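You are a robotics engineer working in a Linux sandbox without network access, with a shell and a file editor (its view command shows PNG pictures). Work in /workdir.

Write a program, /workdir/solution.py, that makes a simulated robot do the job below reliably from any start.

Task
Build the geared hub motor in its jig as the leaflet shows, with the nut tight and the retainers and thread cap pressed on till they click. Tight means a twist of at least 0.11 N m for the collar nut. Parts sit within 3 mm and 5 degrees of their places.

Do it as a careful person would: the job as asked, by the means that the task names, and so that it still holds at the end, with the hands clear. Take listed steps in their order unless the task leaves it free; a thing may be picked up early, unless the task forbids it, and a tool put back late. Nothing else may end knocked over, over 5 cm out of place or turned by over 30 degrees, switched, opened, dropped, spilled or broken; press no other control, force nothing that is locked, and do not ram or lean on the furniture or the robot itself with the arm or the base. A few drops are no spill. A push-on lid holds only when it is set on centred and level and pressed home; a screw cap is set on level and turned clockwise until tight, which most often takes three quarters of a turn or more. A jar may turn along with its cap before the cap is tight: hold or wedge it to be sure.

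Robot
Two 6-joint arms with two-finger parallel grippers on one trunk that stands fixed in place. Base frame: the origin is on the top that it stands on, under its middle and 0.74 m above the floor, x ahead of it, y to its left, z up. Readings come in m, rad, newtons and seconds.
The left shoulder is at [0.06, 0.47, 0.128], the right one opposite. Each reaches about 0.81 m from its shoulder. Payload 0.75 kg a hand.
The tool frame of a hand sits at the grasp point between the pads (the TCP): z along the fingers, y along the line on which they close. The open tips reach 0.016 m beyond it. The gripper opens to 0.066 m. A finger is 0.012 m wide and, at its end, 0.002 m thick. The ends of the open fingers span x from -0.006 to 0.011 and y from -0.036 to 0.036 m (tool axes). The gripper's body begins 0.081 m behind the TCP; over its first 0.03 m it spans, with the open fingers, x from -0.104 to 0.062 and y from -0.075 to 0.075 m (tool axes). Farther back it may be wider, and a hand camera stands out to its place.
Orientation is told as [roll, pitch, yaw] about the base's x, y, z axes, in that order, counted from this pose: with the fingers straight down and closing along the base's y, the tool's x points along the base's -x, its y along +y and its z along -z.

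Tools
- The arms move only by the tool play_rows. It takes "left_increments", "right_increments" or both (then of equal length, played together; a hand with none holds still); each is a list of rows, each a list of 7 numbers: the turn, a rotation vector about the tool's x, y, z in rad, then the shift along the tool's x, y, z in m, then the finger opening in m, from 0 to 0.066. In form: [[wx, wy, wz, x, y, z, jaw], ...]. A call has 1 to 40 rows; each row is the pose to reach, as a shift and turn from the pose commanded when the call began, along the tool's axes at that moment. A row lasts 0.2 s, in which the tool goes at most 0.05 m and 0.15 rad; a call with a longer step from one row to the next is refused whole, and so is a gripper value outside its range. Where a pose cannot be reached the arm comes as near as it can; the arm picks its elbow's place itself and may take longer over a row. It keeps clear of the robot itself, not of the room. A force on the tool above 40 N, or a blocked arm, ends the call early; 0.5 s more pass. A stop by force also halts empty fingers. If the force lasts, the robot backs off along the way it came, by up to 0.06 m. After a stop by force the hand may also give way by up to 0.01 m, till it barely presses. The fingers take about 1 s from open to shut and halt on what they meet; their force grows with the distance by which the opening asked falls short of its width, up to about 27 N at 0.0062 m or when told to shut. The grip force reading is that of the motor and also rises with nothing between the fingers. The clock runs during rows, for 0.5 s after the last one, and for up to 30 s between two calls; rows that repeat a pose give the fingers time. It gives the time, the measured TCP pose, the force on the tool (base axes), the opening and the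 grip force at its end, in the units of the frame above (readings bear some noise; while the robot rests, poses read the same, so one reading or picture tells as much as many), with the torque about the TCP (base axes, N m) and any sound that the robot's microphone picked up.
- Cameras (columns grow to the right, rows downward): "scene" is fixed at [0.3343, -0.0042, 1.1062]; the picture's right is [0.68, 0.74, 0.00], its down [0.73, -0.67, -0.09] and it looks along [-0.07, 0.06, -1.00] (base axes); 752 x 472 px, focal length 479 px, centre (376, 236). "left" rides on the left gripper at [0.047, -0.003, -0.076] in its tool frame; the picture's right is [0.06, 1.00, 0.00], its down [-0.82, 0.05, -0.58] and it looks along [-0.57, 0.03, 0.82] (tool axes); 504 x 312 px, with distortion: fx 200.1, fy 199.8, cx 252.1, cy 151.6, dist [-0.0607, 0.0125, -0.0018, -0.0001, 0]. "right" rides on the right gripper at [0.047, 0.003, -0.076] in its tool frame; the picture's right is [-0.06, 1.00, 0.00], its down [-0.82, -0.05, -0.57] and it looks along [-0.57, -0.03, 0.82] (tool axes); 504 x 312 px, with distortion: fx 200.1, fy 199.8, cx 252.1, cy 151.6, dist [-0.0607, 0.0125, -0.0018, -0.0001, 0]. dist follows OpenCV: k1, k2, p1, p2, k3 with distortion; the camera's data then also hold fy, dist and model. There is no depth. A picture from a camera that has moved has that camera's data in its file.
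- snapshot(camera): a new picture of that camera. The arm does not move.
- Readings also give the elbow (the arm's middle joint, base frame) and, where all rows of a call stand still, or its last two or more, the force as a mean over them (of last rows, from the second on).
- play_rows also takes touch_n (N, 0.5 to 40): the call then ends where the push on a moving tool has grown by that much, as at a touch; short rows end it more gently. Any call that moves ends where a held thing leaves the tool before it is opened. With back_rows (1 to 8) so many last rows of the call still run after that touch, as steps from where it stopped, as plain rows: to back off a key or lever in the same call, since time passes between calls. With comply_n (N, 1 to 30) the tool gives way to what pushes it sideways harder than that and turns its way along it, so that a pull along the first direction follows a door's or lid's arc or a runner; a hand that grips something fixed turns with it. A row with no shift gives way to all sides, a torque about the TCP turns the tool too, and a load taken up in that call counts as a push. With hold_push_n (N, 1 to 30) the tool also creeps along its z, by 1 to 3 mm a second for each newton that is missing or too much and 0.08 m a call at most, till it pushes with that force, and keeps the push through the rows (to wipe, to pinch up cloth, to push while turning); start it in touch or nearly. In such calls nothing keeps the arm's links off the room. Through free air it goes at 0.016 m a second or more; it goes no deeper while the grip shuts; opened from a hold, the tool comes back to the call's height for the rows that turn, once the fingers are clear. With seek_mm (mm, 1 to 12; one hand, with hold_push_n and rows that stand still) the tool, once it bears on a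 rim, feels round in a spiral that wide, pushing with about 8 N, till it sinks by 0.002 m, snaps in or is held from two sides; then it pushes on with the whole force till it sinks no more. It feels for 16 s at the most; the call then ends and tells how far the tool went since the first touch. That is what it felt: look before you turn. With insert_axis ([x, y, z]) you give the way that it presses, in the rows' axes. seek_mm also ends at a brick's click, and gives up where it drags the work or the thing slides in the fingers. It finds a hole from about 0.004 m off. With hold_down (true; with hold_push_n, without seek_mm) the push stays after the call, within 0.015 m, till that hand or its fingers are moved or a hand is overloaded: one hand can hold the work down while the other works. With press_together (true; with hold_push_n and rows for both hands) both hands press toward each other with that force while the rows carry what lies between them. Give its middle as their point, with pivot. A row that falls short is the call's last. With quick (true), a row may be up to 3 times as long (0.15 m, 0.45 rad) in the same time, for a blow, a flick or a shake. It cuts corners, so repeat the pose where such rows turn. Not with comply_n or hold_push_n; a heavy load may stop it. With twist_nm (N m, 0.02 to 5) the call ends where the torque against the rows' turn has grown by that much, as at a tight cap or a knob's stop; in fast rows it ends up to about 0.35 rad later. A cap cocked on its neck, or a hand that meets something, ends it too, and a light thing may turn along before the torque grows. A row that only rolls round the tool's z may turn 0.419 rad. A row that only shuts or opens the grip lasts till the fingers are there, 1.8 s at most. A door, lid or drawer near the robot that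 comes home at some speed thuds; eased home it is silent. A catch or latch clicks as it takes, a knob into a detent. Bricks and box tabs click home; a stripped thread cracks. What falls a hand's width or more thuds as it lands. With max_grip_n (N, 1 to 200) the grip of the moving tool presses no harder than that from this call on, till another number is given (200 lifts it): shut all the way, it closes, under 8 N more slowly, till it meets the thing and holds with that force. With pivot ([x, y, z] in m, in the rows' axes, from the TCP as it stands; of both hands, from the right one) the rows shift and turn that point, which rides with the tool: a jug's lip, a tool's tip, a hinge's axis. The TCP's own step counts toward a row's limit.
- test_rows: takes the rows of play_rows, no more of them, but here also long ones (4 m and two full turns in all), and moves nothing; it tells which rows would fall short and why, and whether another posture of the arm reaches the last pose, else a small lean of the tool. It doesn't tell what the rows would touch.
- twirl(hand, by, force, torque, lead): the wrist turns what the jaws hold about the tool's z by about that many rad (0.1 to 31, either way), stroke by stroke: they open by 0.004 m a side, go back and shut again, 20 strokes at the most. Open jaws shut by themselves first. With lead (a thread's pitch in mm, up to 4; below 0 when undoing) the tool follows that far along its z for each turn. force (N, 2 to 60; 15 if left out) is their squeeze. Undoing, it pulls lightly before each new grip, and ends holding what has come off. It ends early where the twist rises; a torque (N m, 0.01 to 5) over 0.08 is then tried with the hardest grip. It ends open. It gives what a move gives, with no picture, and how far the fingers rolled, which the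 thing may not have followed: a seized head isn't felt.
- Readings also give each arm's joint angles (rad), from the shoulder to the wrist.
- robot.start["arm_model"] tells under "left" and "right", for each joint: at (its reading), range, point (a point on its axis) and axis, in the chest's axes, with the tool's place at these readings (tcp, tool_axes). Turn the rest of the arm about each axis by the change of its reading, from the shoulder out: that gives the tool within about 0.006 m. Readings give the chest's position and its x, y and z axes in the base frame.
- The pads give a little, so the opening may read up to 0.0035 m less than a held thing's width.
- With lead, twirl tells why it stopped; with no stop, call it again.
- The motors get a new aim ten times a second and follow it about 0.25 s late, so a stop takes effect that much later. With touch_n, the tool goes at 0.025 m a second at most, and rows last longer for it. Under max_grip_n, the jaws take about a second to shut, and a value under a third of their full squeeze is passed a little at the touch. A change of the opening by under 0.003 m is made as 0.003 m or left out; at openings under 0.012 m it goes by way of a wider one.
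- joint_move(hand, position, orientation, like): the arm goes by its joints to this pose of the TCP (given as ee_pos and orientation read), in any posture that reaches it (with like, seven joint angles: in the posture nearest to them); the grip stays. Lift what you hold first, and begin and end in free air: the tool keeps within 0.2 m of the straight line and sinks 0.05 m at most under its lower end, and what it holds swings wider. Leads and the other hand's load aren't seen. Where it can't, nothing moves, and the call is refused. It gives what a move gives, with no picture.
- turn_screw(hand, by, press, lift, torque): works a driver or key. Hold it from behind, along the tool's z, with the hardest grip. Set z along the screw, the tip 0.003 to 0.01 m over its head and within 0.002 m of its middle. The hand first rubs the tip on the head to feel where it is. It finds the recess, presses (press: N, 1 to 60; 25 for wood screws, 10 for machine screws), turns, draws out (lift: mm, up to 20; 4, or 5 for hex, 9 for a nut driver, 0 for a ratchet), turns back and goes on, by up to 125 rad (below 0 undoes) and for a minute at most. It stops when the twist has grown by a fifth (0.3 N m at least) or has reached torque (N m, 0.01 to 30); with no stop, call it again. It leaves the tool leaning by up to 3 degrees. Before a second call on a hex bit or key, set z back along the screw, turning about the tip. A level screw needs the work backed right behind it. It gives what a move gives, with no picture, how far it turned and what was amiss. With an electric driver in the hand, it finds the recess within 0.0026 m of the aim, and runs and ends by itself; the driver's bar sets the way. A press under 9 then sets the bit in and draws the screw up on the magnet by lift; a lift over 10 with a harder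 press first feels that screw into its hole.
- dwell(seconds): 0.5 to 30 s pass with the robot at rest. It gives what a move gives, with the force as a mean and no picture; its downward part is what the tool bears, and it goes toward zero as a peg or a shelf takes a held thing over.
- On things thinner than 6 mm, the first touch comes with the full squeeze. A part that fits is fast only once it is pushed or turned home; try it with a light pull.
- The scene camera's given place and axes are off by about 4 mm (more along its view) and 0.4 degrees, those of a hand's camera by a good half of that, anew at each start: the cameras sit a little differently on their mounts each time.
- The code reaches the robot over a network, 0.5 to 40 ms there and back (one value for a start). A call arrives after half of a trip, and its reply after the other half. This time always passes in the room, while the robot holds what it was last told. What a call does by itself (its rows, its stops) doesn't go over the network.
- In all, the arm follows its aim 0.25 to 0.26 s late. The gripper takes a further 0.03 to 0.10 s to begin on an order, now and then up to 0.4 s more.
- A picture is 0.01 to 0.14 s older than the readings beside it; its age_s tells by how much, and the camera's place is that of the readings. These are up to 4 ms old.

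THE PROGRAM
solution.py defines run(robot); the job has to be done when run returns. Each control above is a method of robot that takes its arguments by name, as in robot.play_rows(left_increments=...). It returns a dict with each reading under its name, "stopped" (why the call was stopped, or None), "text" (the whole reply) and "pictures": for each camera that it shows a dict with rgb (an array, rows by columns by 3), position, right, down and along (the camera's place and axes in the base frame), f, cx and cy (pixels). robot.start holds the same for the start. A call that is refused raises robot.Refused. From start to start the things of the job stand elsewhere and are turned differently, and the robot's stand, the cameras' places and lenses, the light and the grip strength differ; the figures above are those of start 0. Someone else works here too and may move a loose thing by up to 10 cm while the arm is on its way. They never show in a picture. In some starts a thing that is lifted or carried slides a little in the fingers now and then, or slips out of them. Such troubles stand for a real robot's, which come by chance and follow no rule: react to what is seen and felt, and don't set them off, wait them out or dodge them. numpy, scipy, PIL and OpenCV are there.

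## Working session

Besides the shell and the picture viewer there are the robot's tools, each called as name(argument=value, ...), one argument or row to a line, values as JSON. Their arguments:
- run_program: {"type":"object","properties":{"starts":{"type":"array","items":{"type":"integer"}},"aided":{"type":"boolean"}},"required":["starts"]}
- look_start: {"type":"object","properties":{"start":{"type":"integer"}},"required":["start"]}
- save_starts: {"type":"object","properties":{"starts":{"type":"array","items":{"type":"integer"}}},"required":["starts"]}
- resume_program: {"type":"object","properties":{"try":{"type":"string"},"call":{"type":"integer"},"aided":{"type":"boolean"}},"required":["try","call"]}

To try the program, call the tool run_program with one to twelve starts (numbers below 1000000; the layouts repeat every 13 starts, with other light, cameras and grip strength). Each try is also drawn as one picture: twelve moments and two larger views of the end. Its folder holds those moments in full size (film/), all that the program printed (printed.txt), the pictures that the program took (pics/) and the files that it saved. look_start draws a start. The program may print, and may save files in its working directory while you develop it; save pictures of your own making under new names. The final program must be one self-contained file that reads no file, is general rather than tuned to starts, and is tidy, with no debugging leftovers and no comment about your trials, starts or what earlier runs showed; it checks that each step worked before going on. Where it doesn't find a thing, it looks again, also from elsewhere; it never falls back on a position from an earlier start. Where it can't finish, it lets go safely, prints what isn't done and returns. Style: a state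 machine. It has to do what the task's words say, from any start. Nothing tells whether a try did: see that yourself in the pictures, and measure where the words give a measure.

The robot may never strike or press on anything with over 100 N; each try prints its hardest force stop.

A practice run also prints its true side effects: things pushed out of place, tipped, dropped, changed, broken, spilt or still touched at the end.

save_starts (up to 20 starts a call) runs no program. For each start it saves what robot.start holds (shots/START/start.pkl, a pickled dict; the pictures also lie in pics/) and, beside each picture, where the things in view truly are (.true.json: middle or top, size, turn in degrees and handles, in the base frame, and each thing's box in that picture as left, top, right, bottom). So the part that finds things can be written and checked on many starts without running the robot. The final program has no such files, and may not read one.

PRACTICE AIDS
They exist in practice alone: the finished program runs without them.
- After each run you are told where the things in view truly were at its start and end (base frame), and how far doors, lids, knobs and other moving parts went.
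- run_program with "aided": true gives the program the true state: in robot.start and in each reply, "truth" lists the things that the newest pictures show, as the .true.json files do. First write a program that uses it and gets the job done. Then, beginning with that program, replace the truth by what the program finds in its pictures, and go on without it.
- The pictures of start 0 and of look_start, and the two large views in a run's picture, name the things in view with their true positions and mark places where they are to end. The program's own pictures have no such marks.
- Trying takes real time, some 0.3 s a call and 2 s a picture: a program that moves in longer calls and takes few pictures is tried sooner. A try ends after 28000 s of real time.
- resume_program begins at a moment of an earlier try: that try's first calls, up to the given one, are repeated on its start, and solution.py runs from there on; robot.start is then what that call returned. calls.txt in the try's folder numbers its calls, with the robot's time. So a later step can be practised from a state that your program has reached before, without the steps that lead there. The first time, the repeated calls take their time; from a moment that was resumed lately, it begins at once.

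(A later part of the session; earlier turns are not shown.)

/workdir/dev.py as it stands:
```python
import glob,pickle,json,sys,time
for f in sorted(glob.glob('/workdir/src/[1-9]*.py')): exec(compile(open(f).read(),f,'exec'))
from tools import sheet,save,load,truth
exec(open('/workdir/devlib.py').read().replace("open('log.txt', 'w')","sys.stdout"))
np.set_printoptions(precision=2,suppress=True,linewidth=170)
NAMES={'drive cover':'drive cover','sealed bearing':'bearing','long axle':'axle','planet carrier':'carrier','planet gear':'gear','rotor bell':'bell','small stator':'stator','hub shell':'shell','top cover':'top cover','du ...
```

run_program(
  starts=[80,81,82,83,84,85,86,87,88,89],
)

```text
start 80: the program ran to its end; ended at 1723 s after 1004 calls; force stops 0; side effects: none; picture: runs/064_start80/film.png
truly, at the start (base frame, m): drive cover middle [0.313, -0.159, 0.009], turned 92.0 degrees; sealed bearing middle [0.052, -0.112, 0.005], turned 92.0 degrees; long axle middle [0.065, -0.285, 0.101], turned 90.0 degrees; planet carrier middle [0.306, -0.351, 0.019], turned 68.0 degrees; planet gear middle [0.155, -0.133, 0.006], turned 78.0 degrees; planet gear middle [0.195, -0.232, 0.006], turned 115.0 degrees; planet gear middle [0.199, -0.331, 0.006], turned 76.0 degrees; rotor bell middle [0.065, -0.2, 0.034], turned 90.0 degrees; small stator middle [0.336, 0.155, 0.019], turned 105.0 degrees; hub shell middle [0.018, 0.166, 0.046], turned 110.0 degrees; top cover middle [0.293, 0.292, 0.008], turned 92.0 degrees; sealed bearing middle [0.235, 0.128, 0.005], turned 56.0 degrees; dust seal middle [0.173, 0.242, 0.005], turned 102.0 degrees; brass spacer middle [-0.016, 0.288, 0.007], turned 105.0 degrees; thick washer middle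 [0.2, 0.375, 0.016], turned 90.0 degrees; gear retainer middle [0.345, -0.019, 0.005], turned 102.0 degrees
truly, at the end (base frame, m): hub shell middle [0.17, -0.009, 0.091], turned 133.0 degrees; top cover middle [0.17, -0.01, 0.141], turned 46.0 degrees; dust seal middle [0.17, -0.009, 0.154], turned 70.0 degrees; thick washer middle [0.17, -0.01, 0.174], turned 31.0 degrees; collar nut middle [0.17, -0.01, 0.183], turned -167.0 degrees; thread cap middle [0.17, -0.01, 0.197], turned 172.0 degrees
The hub motor is built.

start 81: the program ran to its end; ended at 1819 s after 1062 calls; force stops 0; side effects: none; picture: runs/064_start81/film.png
truly, at the start (base frame, m): drive cover middle [0.299, -0.14, 0.009], turned 96.0 degrees; sealed bearing middle [0.156, -0.081, 0.005], turned 109.0 degrees; long axle middle [0.065, -0.235, 0.101], turned 90.0 degrees; planet carrier middle [0.324, -0.304, 0.019], turned 101.0 degrees; planet gear middle [0.154, -0.163, 0.006], turned 94.0 degrees; planet gear middle [0.146, -0.247, 0.006], turned 104.0 degrees; planet gear middle [0.068, -0.314, 0.006], turned 81.0 degrees; rotor bell middle [0.065, -0.15, 0.034], turned 90.0 degrees; small stator middle [0.317, 0.183, 0.019], turned 77.0 degrees; hub shell middle [0.022, 0.229, 0.046], turned 85.0 degrees; top cover middle [0.312, 0.321, 0.008], turned 98.0 degrees; sealed bearing middle [0.144, 0.219, 0.005], turned 106.0 degrees; dust seal middle [0.146, 0.283, 0.005], turned 85.0 degrees; brass spacer middle [0.125, 0.337, 0.007], turned 74.0 degrees; thick washer middle [0.2, 0.425, 0.016], turned 90.0 degrees; gear retainer middle [0.362, 0.026, 0.005], turned 109.0 degrees
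truly, at the end (base frame, m): hub shell middle [0.17, 0.04, 0.091], turned 92.0 degrees; top cover middle [0.17, 0.04, 0.141], turned 52.0 degrees; dust seal middle [0.17, 0.04, 0.154], turned 46.0 degrees; thick washer middle [0.17, 0.04, 0.175], turned -59.0 degrees; collar nut middle [0.17, 0.04, 0.183], turned 103.0 degrees; thread cap middle [0.17, 0.04, 0.197], turned 5.0 degrees
The hub motor is built.

start 82: the program ran to its end; ended at 1799 s after 1057 calls; force stops 1, the hardest at 41 N; side effects: none; picture: runs/064_start82/film.png
truly, at the start (base frame, m): drive cover middle [0.329, -0.217, 0.009], turned 87.0 degrees; sealed bearing middle [0.236, -0.151, 0.005], turned 96.0 degrees; long axle middle [0.115, -0.285, 0.101], turned 90.0 degrees; planet carrier middle [0.343, -0.372, 0.019], turned 64.0 degrees; planet gear middle [0.22, -0.225, 0.006], turned 122.0 degrees; planet gear middle [0.228, -0.288, 0.006], turned 83.0 degrees; planet gear middle [0.169, -0.387, 0.006], turned 82.0 degrees; rotor bell middle [0.115, -0.2, 0.034], turned 90.0 degrees; small stator middle [0.352, 0.104, 0.019], turned 89.0 degrees; hub shell middle [0.061, 0.16, 0.046], turned 95.0 degrees; top cover middle [0.35, 0.282, 0.008], turned 102.0 degrees; sealed bearing middle [0.269, 0.111, 0.005], turned 87.0 degrees; dust seal middle [0.105, 0.3, 0.005], turned 92.0 degrees; brass spacer middle [0.204, 0.165, 0.007], turned 83.0 degrees; thick washer middle [0.25, 0.375, 0.016], turned 90.0 degrees; gear retainer middle [0.332, -0.093, 0.005], turned 76.0 degrees
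truly, at the end (base frame, m): drive cover middle [0.22, -0.01, 0.049], turned 116.0 degrees; hub shell middle [0.22, -0.011, 0.091], turned 99.0 degrees; top cover middle [0.22, -0.01, 0.141], turned 56.0 degrees; dust seal middle [0.22, -0.01, 0.154], turned 77.0 degrees; brass spacer middle [0.22, -0.01, 0.165], turned 38.0 degrees; thick washer middle [0.22, -0.01, 0.174], turned 30.0 degrees; collar nut middle [0.22, -0.01, 0.183], turned 31.0 degrees; thread cap middle [0.22, -0.01, 0.197], turned -62.0 degrees
The hub motor is built.

start 83: the program ran to its end; ended at 1764 s after 982 calls; force stops 0; side effects: none; picture: runs/064_start83/film.png
truly, at the start (base frame, m): drive cover middle [0.311, -0.124, 0.009], turned 79.0 degrees; sealed bearing middle [0.159, -0.073, 0.005], turned 90.0 degrees; long axle middle [0.065, -0.235, 0.101], turned 90.0 degrees; planet carrier middle [0.342, -0.267, 0.019], turned 90.0 degrees; planet gear middle [0.183, -0.152, 0.006], turned 57.0 degrees; planet gear middle [0.18, -0.221, 0.006], turned 120.0 degrees; planet gear middle [0.229, -0.299, 0.006], turned 70.0 degrees; rotor bell middle [0.065, -0.15, 0.034], turned 90.0 degrees; small stator middle [0.317, 0.181, 0.019], turned 103.0 degrees; hub shell middle [0.047, 0.225, 0.046], turned 108.0 degrees; top cover middle [0.296, 0.323, 0.008], turned 83.0 degrees; sealed bearing middle [0.187, 0.223, 0.005], turned 108.0 degrees; dust seal middle [0.171, 0.368, 0.005], turned 86.0 degrees; brass spacer middle [0.179, 0.281, 0.007], turned 95.0 degrees; thick washer middle [0.2, 0.425, 0.016], turned 90.0 degrees; gear retainer middle [0.347, 0.105, 0.005], turned 54.0 degrees
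truly, at the end (base frame, m): hub shell middle [0.17, 0.04, 0.091], turned 84.0 degrees; top cover middle [0.17, 0.041, 0.141], turned 38.0 degrees; dust seal middle [0.17, 0.041, 0.154], turned 38.0 degrees; thick washer middle [0.17, 0.04, 0.174], turned 12.0 degrees; collar nut middle [0.17, 0.04, 0.183], turned 163.0 degrees; thread cap middle [0.17, 0.04, 0.197], turned 48.0 degrees
The hub motor is built.

start 84: the program ran to its end; ended at 1858 s after 1045 calls; force stops 0; side effects: none; picture: runs/064_start84/film.png
truly, at the start (base frame, m): drive cover middle [0.288, -0.176, 0.009], turned 98.0 degrees; sealed bearing middle [0.155, -0.162, 0.005], turned 82.0 degrees; long axle middle [0.065, -0.285, 0.101], turned 90.0 degrees; planet carrier middle [0.302, -0.304, 0.019], turned 87.0 degrees; planet gear middle [0.18, -0.222, 0.006], turned 87.0 degrees; planet gear middle [0.215, -0.283, 0.006], turned 80.0 degrees; planet gear middle [0.249, -0.391, 0.006], turned 109.0 degrees; rotor bell middle [0.065, -0.2, 0.034], turned 90.0 degrees; small stator middle [0.322, 0.105, 0.019], turned 84.0 degrees; hub shell middle [0.006, 0.179, 0.046], turned 71.0 degrees; top cover middle [0.278, 0.259, 0.008], turned 93.0 degrees; sealed bearing middle [0.19, 0.134, 0.005], turned 63.0 degrees; dust seal middle [0.181, 0.232, 0.005], turned 108.0 degrees; brass spacer middle [0.041, 0.308, 0.007], turned 81.0 degrees; thick washer middle [0.2, 0.375, 0.016], turned 90.0 degrees; gear retainer middle [0.305, -0.056, 0.005], turned 86.0 degrees
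truly, at the end (base frame, m): hub shell middle [0.17, -0.011, 0.091], turned 93.0 degrees; top cover middle [0.17, -0.011, 0.141], turned 62.0 degrees; dust seal middle [0.17, -0.011, 0.154], turned 79.0 degrees; thick washer middle [0.17, -0.012, 0.174], turned 33.0 degrees; collar nut middle [0.17, -0.012, 0.183], turned 76.0 degrees; thread cap middle [0.17, -0.012, 0.197], turned 37.0 degrees
The hub motor is built.

start 85: the program ran to its end; ended at 1738 s after 1014 calls; force stops 0; side effects: none; picture: runs/064_start85/film.png
truly, at the start (base frame, m): drive cover middle [0.291, -0.172, 0.009], turned 78.0 degrees; sealed bearing middle [0.142, -0.071, 0.005], turned 87.0 degrees; long axle middle [0.065, -0.235, 0.101], turned 90.0 degrees; planet carrier middle [0.306, -0.302, 0.019], turned 90.0 degrees; planet gear middle [0.172, -0.133, 0.006], turned 104.0 degrees; planet gear middle [0.172, -0.21, 0.006], turned 113.0 degrees; planet gear middle [0.167, -0.296, 0.006], turned 130.0 degrees; rotor bell middle [0.065, -0.15, 0.034], turned 90.0 degrees; small stator middle [0.33, 0.154, 0.019], turned 89.0 degrees; hub shell middle [0.016, 0.147, 0.046], turned 76.0 degrees; top cover middle [0.32, 0.304, 0.008], turned 92.0 degrees; sealed bearing middle [0.176, 0.157, 0.005], turned 98.0 degrees; dust seal middle [0.178, 0.266, 0.005], turned 57.0 degrees; brass spacer middle [-0.005, 0.325, 0.007], turned 118.0 degrees; thick washer middle [0.2, 0.425, 0.016], turned 90.0 degrees; gear retainer middle [0.329, -0.07, 0.005], turned 123.0 degrees
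truly, at the end (base frame, m): hub shell middle [0.17, 0.04, 0.091], turned 79.0 degrees; top cover middle [0.17, 0.04, 0.141], turned 46.0 degrees; dust seal middle [0.17, 0.04, 0.154], turned 22.0 degrees; thick washer middle [0.17, 0.04, 0.175], turned -40.0 degrees; collar nut middle [0.17, 0.04, 0.183], turned 33.0 degrees; thread cap middle [0.17, 0.04, 0.197], turned -9.0 degrees
The hub motor is built.

start 86: the program ran to its end; ended at 1772 s after 1073 calls; force stops 0; side effects: none; picture: runs/064_start86/film.png
truly, at the start (base frame, m): drive cover middle [0.301, -0.142, 0.009], turned 74.0 degrees; sealed bearing middle [0.176, -0.073, 0.005], turned 85.0 degrees; long axle middle [0.065, -0.235, 0.101], turned 90.0 degrees; planet carrier middle [0.281, -0.313, 0.019], turned 76.0 degrees; planet gear middle [0.171, -0.174, 0.006], turned 105.0 degrees; planet gear middle [0.154, -0.252, 0.006], turned 78.0 degrees; planet gear middle [0.156, -0.31, 0.006], turned 86.0 degrees; rotor bell middle [0.065, -0.15, 0.034], turned 90.0 degrees; small stator middle [0.296, 0.191, 0.019], turned 98.0 degrees; hub shell middle [-0.007, 0.168, 0.046], turned 90.0 degrees; top cover middle [0.304, 0.332, 0.008], turned 87.0 degrees; sealed bearing middle [0.158, 0.227, 0.005], turned 122.0 degrees; dust seal middle [0.173, 0.303, 0.005], turned 117.0 degrees; brass spacer middle [0.059, 0.305, 0.007], turned 59.0 degrees; thick washer middle [0.2, 0.425, 0.016], turned 90.0 degrees; gear retainer middle [0.335, -0.019, 0.005], turned 50.0 degrees
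truly, at the end (base frame, m): drive cover middle [0.17, 0.04, 0.049], turned 89.0 degrees; hub shell middle [0.17, 0.04, 0.091], turned 84.0 degrees; top cover middle [0.17, 0.04, 0.141], turned -4.0 degrees; dust seal middle [0.17, 0.04, 0.154], turned 93.0 degrees; brass spacer middle [0.17, 0.04, 0.165], turned 58.0 degrees; thick washer middle [0.17, 0.039, 0.174], turned 14.0 degrees; collar nut middle [0.17, 0.04, 0.183], turned 89.0 degrees; thread cap middle [0.17, 0.04, 0.197], turned -1.0 degrees
The hub motor is built.

start 87: the program ran to its end; ended at 1761 s after 1004 calls; force stops 0; side effects: none; picture: runs/064_start87/film.png
truly, at the start (base frame, m): drive cover middle [0.294, -0.217, 0.009], turned 94.0 degrees; sealed bearing middle [0.186, -0.222, 0.005], turned 97.0 degrees; long axle middle [0.065, -0.335, 0.101], turned 90.0 degrees; planet carrier middle [0.28, -0.354, 0.019], turned 99.0 degrees; planet gear middle [0.179, -0.289, 0.006], turned 96.0 degrees; planet gear middle [0.157, -0.346, 0.006], turned 79.0 degrees; planet gear middle [0.265, -0.453, 0.006], turned 57.0 degrees; rotor bell middle [0.065, -0.25, 0.034], turned 90.0 degrees; small stator middle [0.284, 0.085, 0.019], turned 86.0 degrees; hub shell middle [0.033, 0.14, 0.046], turned 89.0 degrees; top cover middle [0.304, 0.206, 0.008], turned 92.0 degrees; sealed bearing middle [0.169, 0.126, 0.005], turned 114.0 degrees; dust seal middle [0.163, 0.213, 0.005], turned 122.0 degrees; thick washer middle [0.2, 0.325, 0.016], turned 90.0 degrees; gear retainer middle [0.304, -0.12, 0.005], turned 127.0 degrees; gear retainer middle [0.186, -0.172, 0.005], turned 99.0 degrees
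truly, at the end (base frame, m): hub shell middle [0.17, -0.061, 0.091], turned 153.0 degrees; top cover middle [0.17, -0.061, 0.141], turned 61.0 degrees; dust seal middle [0.17, -0.061, 0.154], turned -76.0 degrees; thick washer middle [0.17, -0.061, 0.175], turned 8.0 degrees; collar nut middle [0.17, -0.061, 0.183], turned -58.0 degrees; thread cap middle [0.17, -0.061, 0.197], turned 30.0 degrees
The hub motor is built.

start 88: the program ran to its end; ended at 863 s after 374 calls; force stops 0; side effects: none; picture: runs/064_start88/film.png
truly, at the start (base frame, m): drive cover middle [0.282, -0.17, 0.009], turned 96.0 degrees; sealed bearing middle [0.182, -0.129, 0.005], turned 70.0 degrees; long axle middle [0.065, -0.285, 0.101], turned 90.0 degrees; planet carrier middle [0.276, -0.32, 0.019], turned 74.0 degrees; planet gear middle [0.159, -0.194, 0.006], turned 92.0 degrees; planet gear middle [0.128, -0.34, 0.006], turned 113.0 degrees; rotor bell middle [0.065, -0.2, 0.034], turned 90.0 degrees; small stator middle [0.322, 0.11, 0.019], turned 75.0 degrees; hub shell middle [0.101, 0.179, 0.046], turned 93.0 degrees; top cover middle [0.31, 0.277, 0.008], turned 82.0 degrees; sealed bearing middle [0.232, 0.108, 0.005], turned 61.0 degrees; dust seal middle [0.098, 0.322, 0.005], turned 97.0 degrees; brass spacer middle [0.216, 0.249, 0.007], turned 85.0 degrees; thick washer middle [0.2, 0.375, 0.016], turned 90.0 degrees; gear retainer middle [0.341, -0.041, 0.005], turned 79.0 degrees; gear retainer middle [0.277, -0.032, 0.005], turned 59.0 degrees
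truly, at the end (base frame, m): drive cover middle [0.17, -0.01, 0.049], turned 127.0 degrees; sealed bearing middle [0.17, -0.01, 0.055], turned 86.0 degrees; long axle middle [0.057, 0.008, 0.008], turned 162.0 degrees; planet carrier middle [0.276, -0.32, 0.019], turned 74.0 degrees; planet gear middle [0.159, -0.194, 0.006], turned 92.0 degrees; planet gear middle [0.128, -0.34, 0.006], turned 113.0 degrees; planet gear middle [0.183, -0.417, 0.006], turned 71.0 degrees; rotor bell middle [0.065, -0.2, 0.034], turned 90.0 degrees; small stator middle [0.322, 0.11, 0.019], turned 75.0 degrees; hub shell middle [0.101, 0.179, 0.046], turned 93.0 degrees; top cover middle [0.31, 0.277, 0.008], turned 82.0 degrees; sealed bearing middle [0.232, 0.108, 0.005], turned 61.0 degrees; dust seal middle [0.098, 0.322, 0.005], turned 97.0 degrees; brass spacer middle [0.216, 0.249, 0.007], turned 85.0 degrees; thick washer middle [0.2, 0.375, 0.016], turned 90.0 degrees; gear retainer middle [0.341, -0.041, 0.005], turned 79.0 degrees
Stopped: the axle slipped out of the fingers. Not fitted: axle, carrier, gear, gear, gear, retainer, retainer, retainer, bell, stator, shell, top cover, bearing, seal, spacer, washer, nut, cap.

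start 89: the program ran to its end; ended at 1899 s after 1144 calls; force stops 0; side effects: none; picture: runs/064_start89/film.png
truly, at the start (base frame, m): drive cover middle [0.304, -0.229, 0.009], turned 88.0 degrees; sealed bearing middle [0.263, -0.128, 0.005], turned 97.0 degrees; long axle middle [0.065, -0.285, 0.101], turned 90.0 degrees; planet carrier middle [0.324, -0.366, 0.019], turned 93.0 degrees; planet gear middle [0.153, -0.211, 0.006], turned 107.0 degrees; planet gear middle [0.195, -0.306, 0.006], turned 83.0 degrees; planet gear middle [0.208, -0.383, 0.006], turned 99.0 degrees; rotor bell middle [0.065, -0.2, 0.034], turned 90.0 degrees; small stator middle [0.321, 0.133, 0.019], turned 110.0 degrees; hub shell middle [0.017, 0.135, 0.046], turned 83.0 degrees; top cover middle [0.322, 0.29, 0.008], turned 90.0 degrees; sealed bearing middle [0.194, 0.154, 0.005], turned 105.0 degrees; dust seal middle [0.142, 0.325, 0.005], turned 65.0 degrees; brass spacer middle [0.05, 0.315, 0.007], turned 96.0 degrees; thick washer middle [0.2, 0.375, 0.016], turned 90.0 degrees; gear retainer middle [0.181, -0.122, 0.005], turned 86.0 degrees
truly, at the end (base frame, m): drive cover middle [0.17, -0.01, 0.049], turned 118.0 degrees; hub shell middle [0.17, -0.011, 0.091], turned 109.0 degrees; top cover middle [0.17, -0.011, 0.141], turned 46.0 degrees; dust seal middle [0.17, -0.011, 0.154], turned 31.0 degrees; brass spacer middle [0.17, -0.011, 0.166], turned 1.0 degrees; thick washer middle [0.17, -0.011, 0.175], turned 0.0 degrees; collar nut middle [0.17, -0.011, 0.183], turned 71.0 degrees; thread cap middle [0.17, -0.011, 0.197], turned 40.0 degrees
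The hub motor is built.
```

View /workdir/runs/064_start88/film.png

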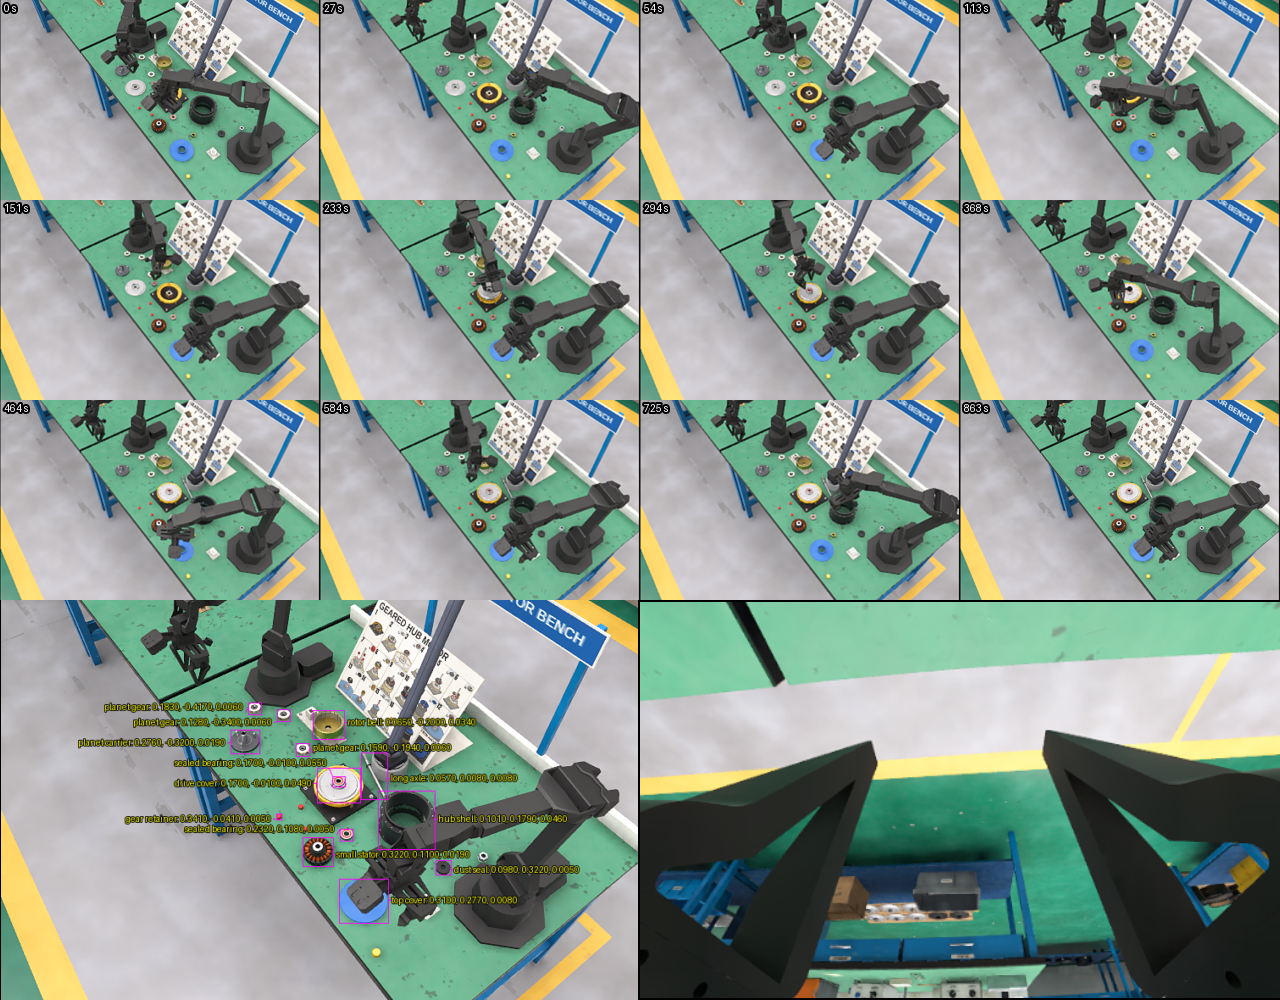

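View /workdir/runs/064_start82/film.png

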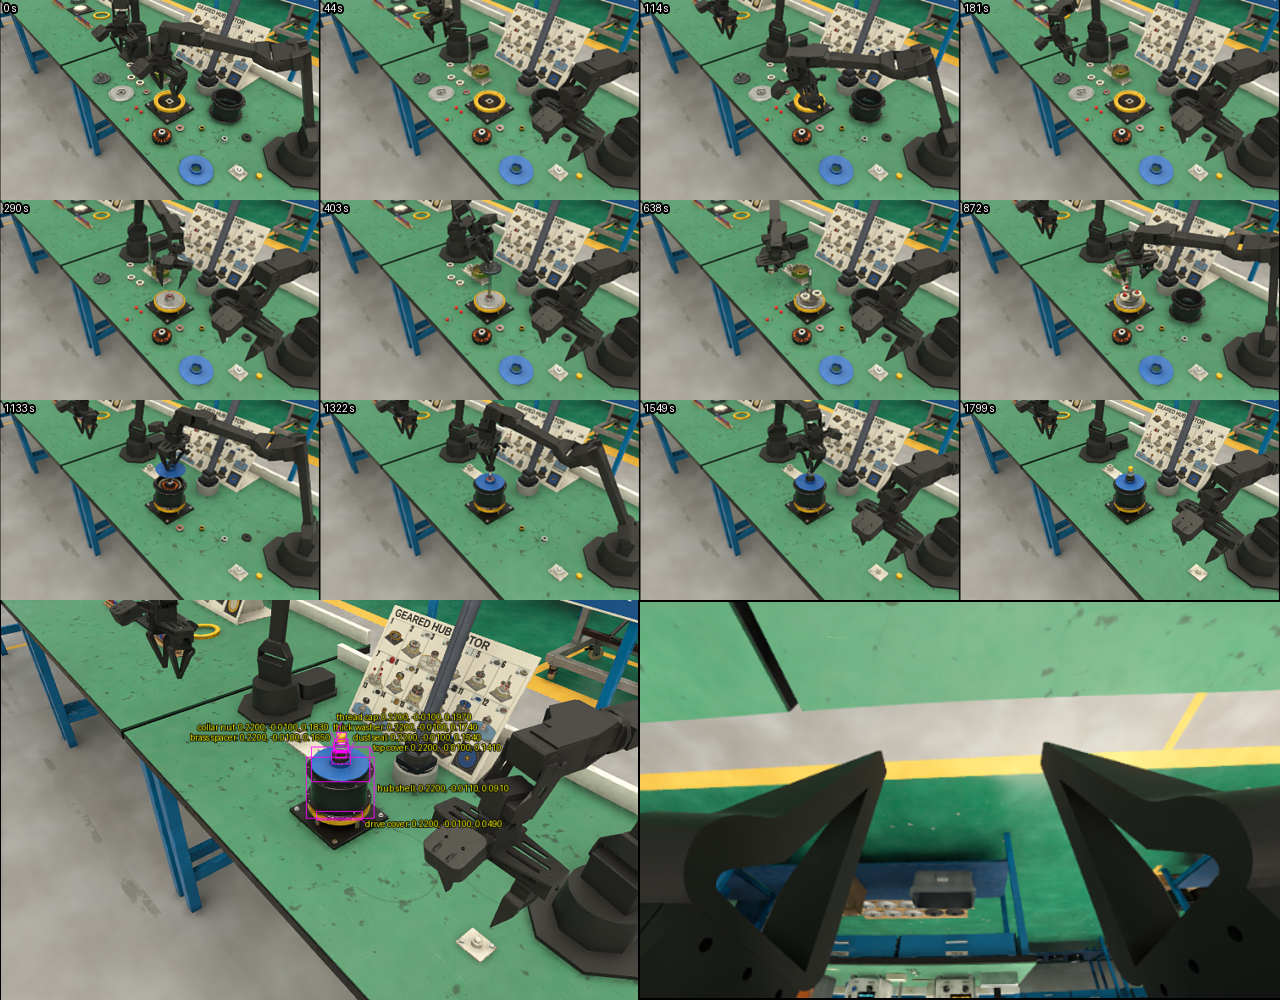

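```bash
cd /workdir; ls runs/064_start88 runs/064_start88/film; ls runs/064_start88/pics | wc -l; sed -n 1,3p runs/064_start88/calls.txt | cut -c1-300; for s in 80 81 82 83 84 85 86 87 88 89; do echo "== $s"; grep -n -i "stop\|left the\|thud\|slip" runs/064_start$s/calls.txt | cut -c1-260 | head -5; done; cat ev.py | head -30
```

```text
runs/064_start88:
calls.txt
film
film.png
pics
printed.txt
solution.py

runs/064_start88/film:
00_0s.png
01_27s.png
02_54s.png
03_113s.png
04_151s.png
05_233s.png
06_294s.png
07_368s.png
08_464s.png
09_584s.png
10_725s.png
11_863s.png
300
1 3.4 s play_rows
2 6.8 s play_rows
3 6.8 s snapshot
== 80
== 81
== 82
== 83
== 84
== 85
== 86
== 87
== 88
== 89
import sys,glob,re
for r in sorted(sum([glob.glob('runs/%s_start*'%a) for a in sys.argv[1:]],[])):
    st=''; out=[]
    for l in open(r+'/log.txt'):
        if re.match(r'[A-Z_]+ \d',l): st=' '.join(l.split()[:3])+'#'+l.split('call ')[1].split()[0]
        if 'SETBACK' in l and re.search('left the tool|has left',l) and not st.startswith(('PRESS',)) and not ('bell' in st and '047' in r): out.append(st)
    if out: print(r[5:],out)
```

```bash
cd /workdir; sed -n 125,160p runs/064_start88/calls.txt | tr '\n' ';'; ls runs/064_start88/pics | grep png | sed -n 38,56p | tr '\n' ' '; python ev.py 044 047 048 050 052 056 061 063
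```

```text
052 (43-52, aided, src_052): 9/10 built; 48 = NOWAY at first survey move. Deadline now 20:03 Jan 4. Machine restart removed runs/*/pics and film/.
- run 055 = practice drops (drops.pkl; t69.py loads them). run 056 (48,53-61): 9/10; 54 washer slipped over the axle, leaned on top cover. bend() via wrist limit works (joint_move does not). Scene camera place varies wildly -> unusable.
125 293.8 s snapshot;126 296.6 s play_rows;127 299.1 s play_rows;128 299.2 s snapshot;129 300.6 s play_rows;130 302.0 s play_rows;131 303.3 s play_rows;132 304.6 s play_rows;133 305.8 s play_rows;134 306.9 s play_rows;135 308.1 s play_rows;136 309.2 s play_rows;137 310.3 s play_rows;138 311.4 s play_rows;139 312.6 s play_rows;140 313.5 s play_rows;141 315.9 s play_rows;142 315.9 s snapshot;143 320.7 s play_rows;144 320.7 s snapshot;145 325.8 s play_rows;146 325.8 s snapshot;147 326.2 s test_rows;148 326.9 s play_rows;149 328.7 s play_rows;150 330.2 s play_rows;151 330.2 s snapshot;152 332.4 s play_rows;153 332.4 s snapshot;154 337.2 s play_rows;155 338.9 s play_rows;156 340.1 s play_rows;157 343.1 s play_rows;158 343.1 s snapshot;159 346.0 s play_rows;160 346.0 s snapshot;113_right.png 115_right.png 117_right.png 124_right.png 126_right.png 129_right.png 146_right.png 149_right.png 152_right.png 167_right.png 169_right.png 171_right.png 177_right.png 179_right.png 184_right.png 187_right.png 189_right.png 192_left.png 194_left.png 048_start29 ['GRASP 14 bearing#690', 'CARRY 18 nut#938']
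048_start30 ['GRASP 13 top#582', 'CARRY 14 bearing#640']
050_start37 ['GRASP 0 drive#69']
052_start49 ['CARRY 12 shell#630', 'CARRY 17 washer#891']
056_start53 ['CARRY 3 carrier#219']
056_start54 ['CARRY 17 washer#850']Traceback (most recent call last):
  File "/workdir/ev.py", line 5, in <module>
    if re.match(r'[A-Z_]+ \d',l): st=' '.join(l.split()[:3])+'#'+l.split('call ')[1].split()[0]
                                                                 ~~~~~~~~~~~~~~~~^^^
IndexError: list index out of range
```

```bash
cd /workdir && sed -n 160,192p runs/064_start88/calls.txt | tr '\n' ';'; python - <<'E'
import cv2,numpy as np,glob
fs=['146','149','152','167','169','171','177','179','184']
ims=[cv2.imread(glob.glob('runs/064_start88/pics/%s_*.png'%f)[0]) for f in fs]
for i,f in zip(ims,fs): cv2.putText(i,f,(5,20),0,0.7,(0,0,255),2)
cv2.imwrite('v/a.png',np.vstack([np.hstack(ims[k:k+3]) for k in (0,3,6)]))
E
```

```text
160 346.0 s snapshot;161 349.0 s play_rows;162 349.0 s snapshot;163 355.4 s play_rows;164 356.7 s play_rows;165 356.7 s snapshot;166 361.9 s play_rows;167 361.9 s snapshot;168 367.9 s play_rows;169 367.9 s snapshot;170 370.6 s play_rows;171 370.6 s snapshot;172 373.6 s play_rows;173 373.6 s snapshot;174 379.1 s play_rows;175 379.1 s snapshot;176 382.7 s play_rows;177 382.7 s snapshot;178 390.3 s play_rows;179 391.7 s play_rows;180 391.7 s snapshot;181 396.7 s play_rows;182 396.7 s snapshot;183 402.7 s play_rows;184 402.8 s snapshot;185 405.4 s play_rows;186 405.4 s snapshot;187 408.4 s play_rows;188 408.4 s snapshot;189 413.9 s play_rows;190 414.0 s snapshot;191 417.4 s play_rows;192 417.5 s snapshot;
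```

View /workdir/v/a.png

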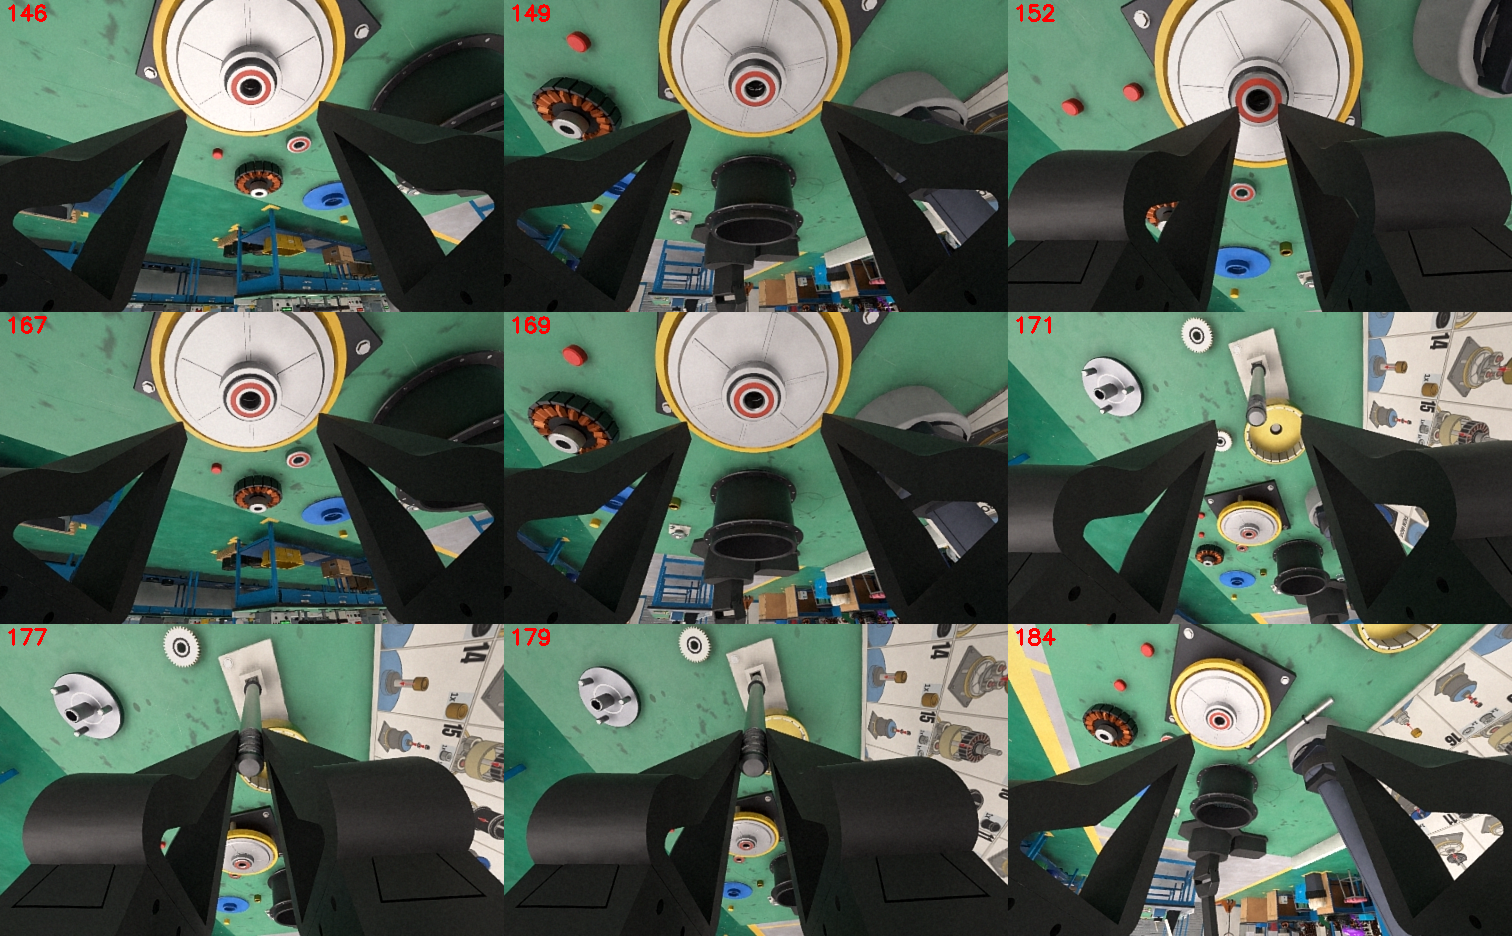

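```bash
cd /workdir
cat exp/slip.py; cat t69.py | head -20; ls exp; ls runs/055*/ | head -8; for d in runs/063_*; do grep -h "missing.*bell" $d/log.txt | cut -c1-330 | tail -2; done
```

```text
KINDS={'gear':.3,'retainer':.3,'bearing':.5,'seal':.6,'spacer':.6,'washer':.6,'nut':.6,'cap':.6}
def EXPERIMENT(B):
    rng=np.random.default_rng(int(abs(B.robot.start['left_ee_pos'][1])*1e4)+SEED); _rows=Arm.rows; _follow=Arm.follow; cut={}; had=set()
    def rows(self,aims):
        r=_rows(self,aims)
        if 'k' in cut:
            for row in r[self.hand+'_increments'][-3:]: row[6]=min(.066,cut['k'])
        return r
    def follow(self,path,learn=True):
        if B.state is State.CARRY and B.done not in had and len(path)>5:
            had.add(B.done)
            if rng.random()<KINDS.get(B.step.kind,0):
                share=rng.uniform(0,.9); cut['k']=self.width+.006; T.events.append('%dDROP'%B.done)
                try: _follow(self,(path[:max(int(len(path)*share),1)]+[path[int(len(path)*share)]]*2)[:38],False)
                finally: cut.clear()
                log('  DROP',B.step.kind,'%.2f'%share,np.round(B.carried().p*1e3))
                raise Setback('dropped')
        _follow(self,path,learn)
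    Arm.rows=rows; Arm.follow=follow; _give=Builder.give_up
    def give_up(self):
        if 0 and not self.cell.having(self.step.kind,Status.HELD):
            log('  LOST',self.step.kind,self.trouble); T.events.append('%dLOST'%self.done)
            for p in self.cell.having(self.step.kind,Status.ASTRAY)[:1]: self.cell.parts.remove(p)
            if self.step.kind not in self.cell.missing(): self.cell.parts.remove(self.cell.having(self.step.kind,Status.LOOSE)[-1])
            self.cell.parts.append(Part(self.step.kind,self.planner.seats(self.step)[0].pose,Status.FITTED))
            if self.step.kind in('seal','washer','spacer'): return _give(self)
            self.done+=1; self.begin_step(); return State.CHOOSE
        return _give(self)
    Builder.give_up=give_up; PATIENCE[State.SEARCH]=3
    B.run()
SEED=0
import sys; A=sys.argv[1:]; sys.argv=['x','']
from dev import *
def unpack(v):
    v=copy.copy(v); v.rgb=cv2.imdecode(v.rgb,-1); v.covered=cv2.imdecode(v.covered,-1); return v
def drops(run='055'):
    for f in sorted(glob.glob('runs/%s_start*/drops.pkl'%run)):
        for i,d in enumerate(undump(f)):
            d['name']=f.split('start')[1].split('/')[0]+'.%d'%i; yield d
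def crop(v,p,r,size=150):
    c=v.pixels(p[None])[0]; h=r*200/np.linalg.norm(v.pose.p-p); k=size/2/h
    return cv2.warpAffine(v.rgb,np.array([[k,0,size/2-k*c[0]],[0,k,size/2-k*c[1]]]),(size,size),flags=cv2.INTER_CUBIC),(lambda px:(px-c)*k+size/2)
if __name__=='__main__':
    T=[]
    for d in drops():
        if len(d['views'])>3 and d['kind']!='axle':
            for v in d['views'][3:5]:
                im=crop(unpack(v),d['truth']['centre'],SHAPES[d['kind']].radius*1.3+.012)[0]; cv2.putText(im,'%s %s %d'%(d['name'],d['kind'][:4],d['truth']['tilt']),(2,12),0,.4,(255,0,255)); T.append(im)
    while len(T)%10: T.append(T[0]*0)
    save('v/a.png',np.vstack([np.hstack(T[i:i+10]) for i in range(0,len(T),10)]))
bend.py
common.py
drop.py
e1.py
e10.py
e11.py
e12.py
e13.py
e14.py
e15.py
e16.py
e17.py
e18.py
e19.py
e2.py
e20.py
e21.py
e22.py
e23.py
e24.py
e25.py
e26.py
e27.py
e28.py
e3.py
e4.py
e45.py
e5.py
e51.py
e6.py
e7.py
e8.py
e9.py
hand.py
slip.py
tip.py
trace.py
runs/055_start1/:
calls.txt
drops.pkl
film
film.png
fits.pkl
log.txt
moves.pkl
  missing ['bell'] leads [('A', array([ 182., -143.,    8.]))] truth [('rotor bell', [0.182, -0.17, 0.031], 172)]
  missing [] leads [] truth [('rotor bell', [0.182, -0.17, 0.031], 172)]
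  missing ['bell'] leads [('A', array([446., 456.,  42.]))] truth [('rotor bell', [-0.085, -0.137, 0.027], 36)]
  missing ['bell'] leads [] truth [('rotor bell', [-0.085, -0.137, 0.027], 36)]
  missing ['bell'] leads [] truth [('rotor bell', [-0.294, -0.145, 0.045], 90)]
  missing ['bell'] leads [] truth [('rotor bell', [-0.294, -0.145, 0.045], 90)]
```

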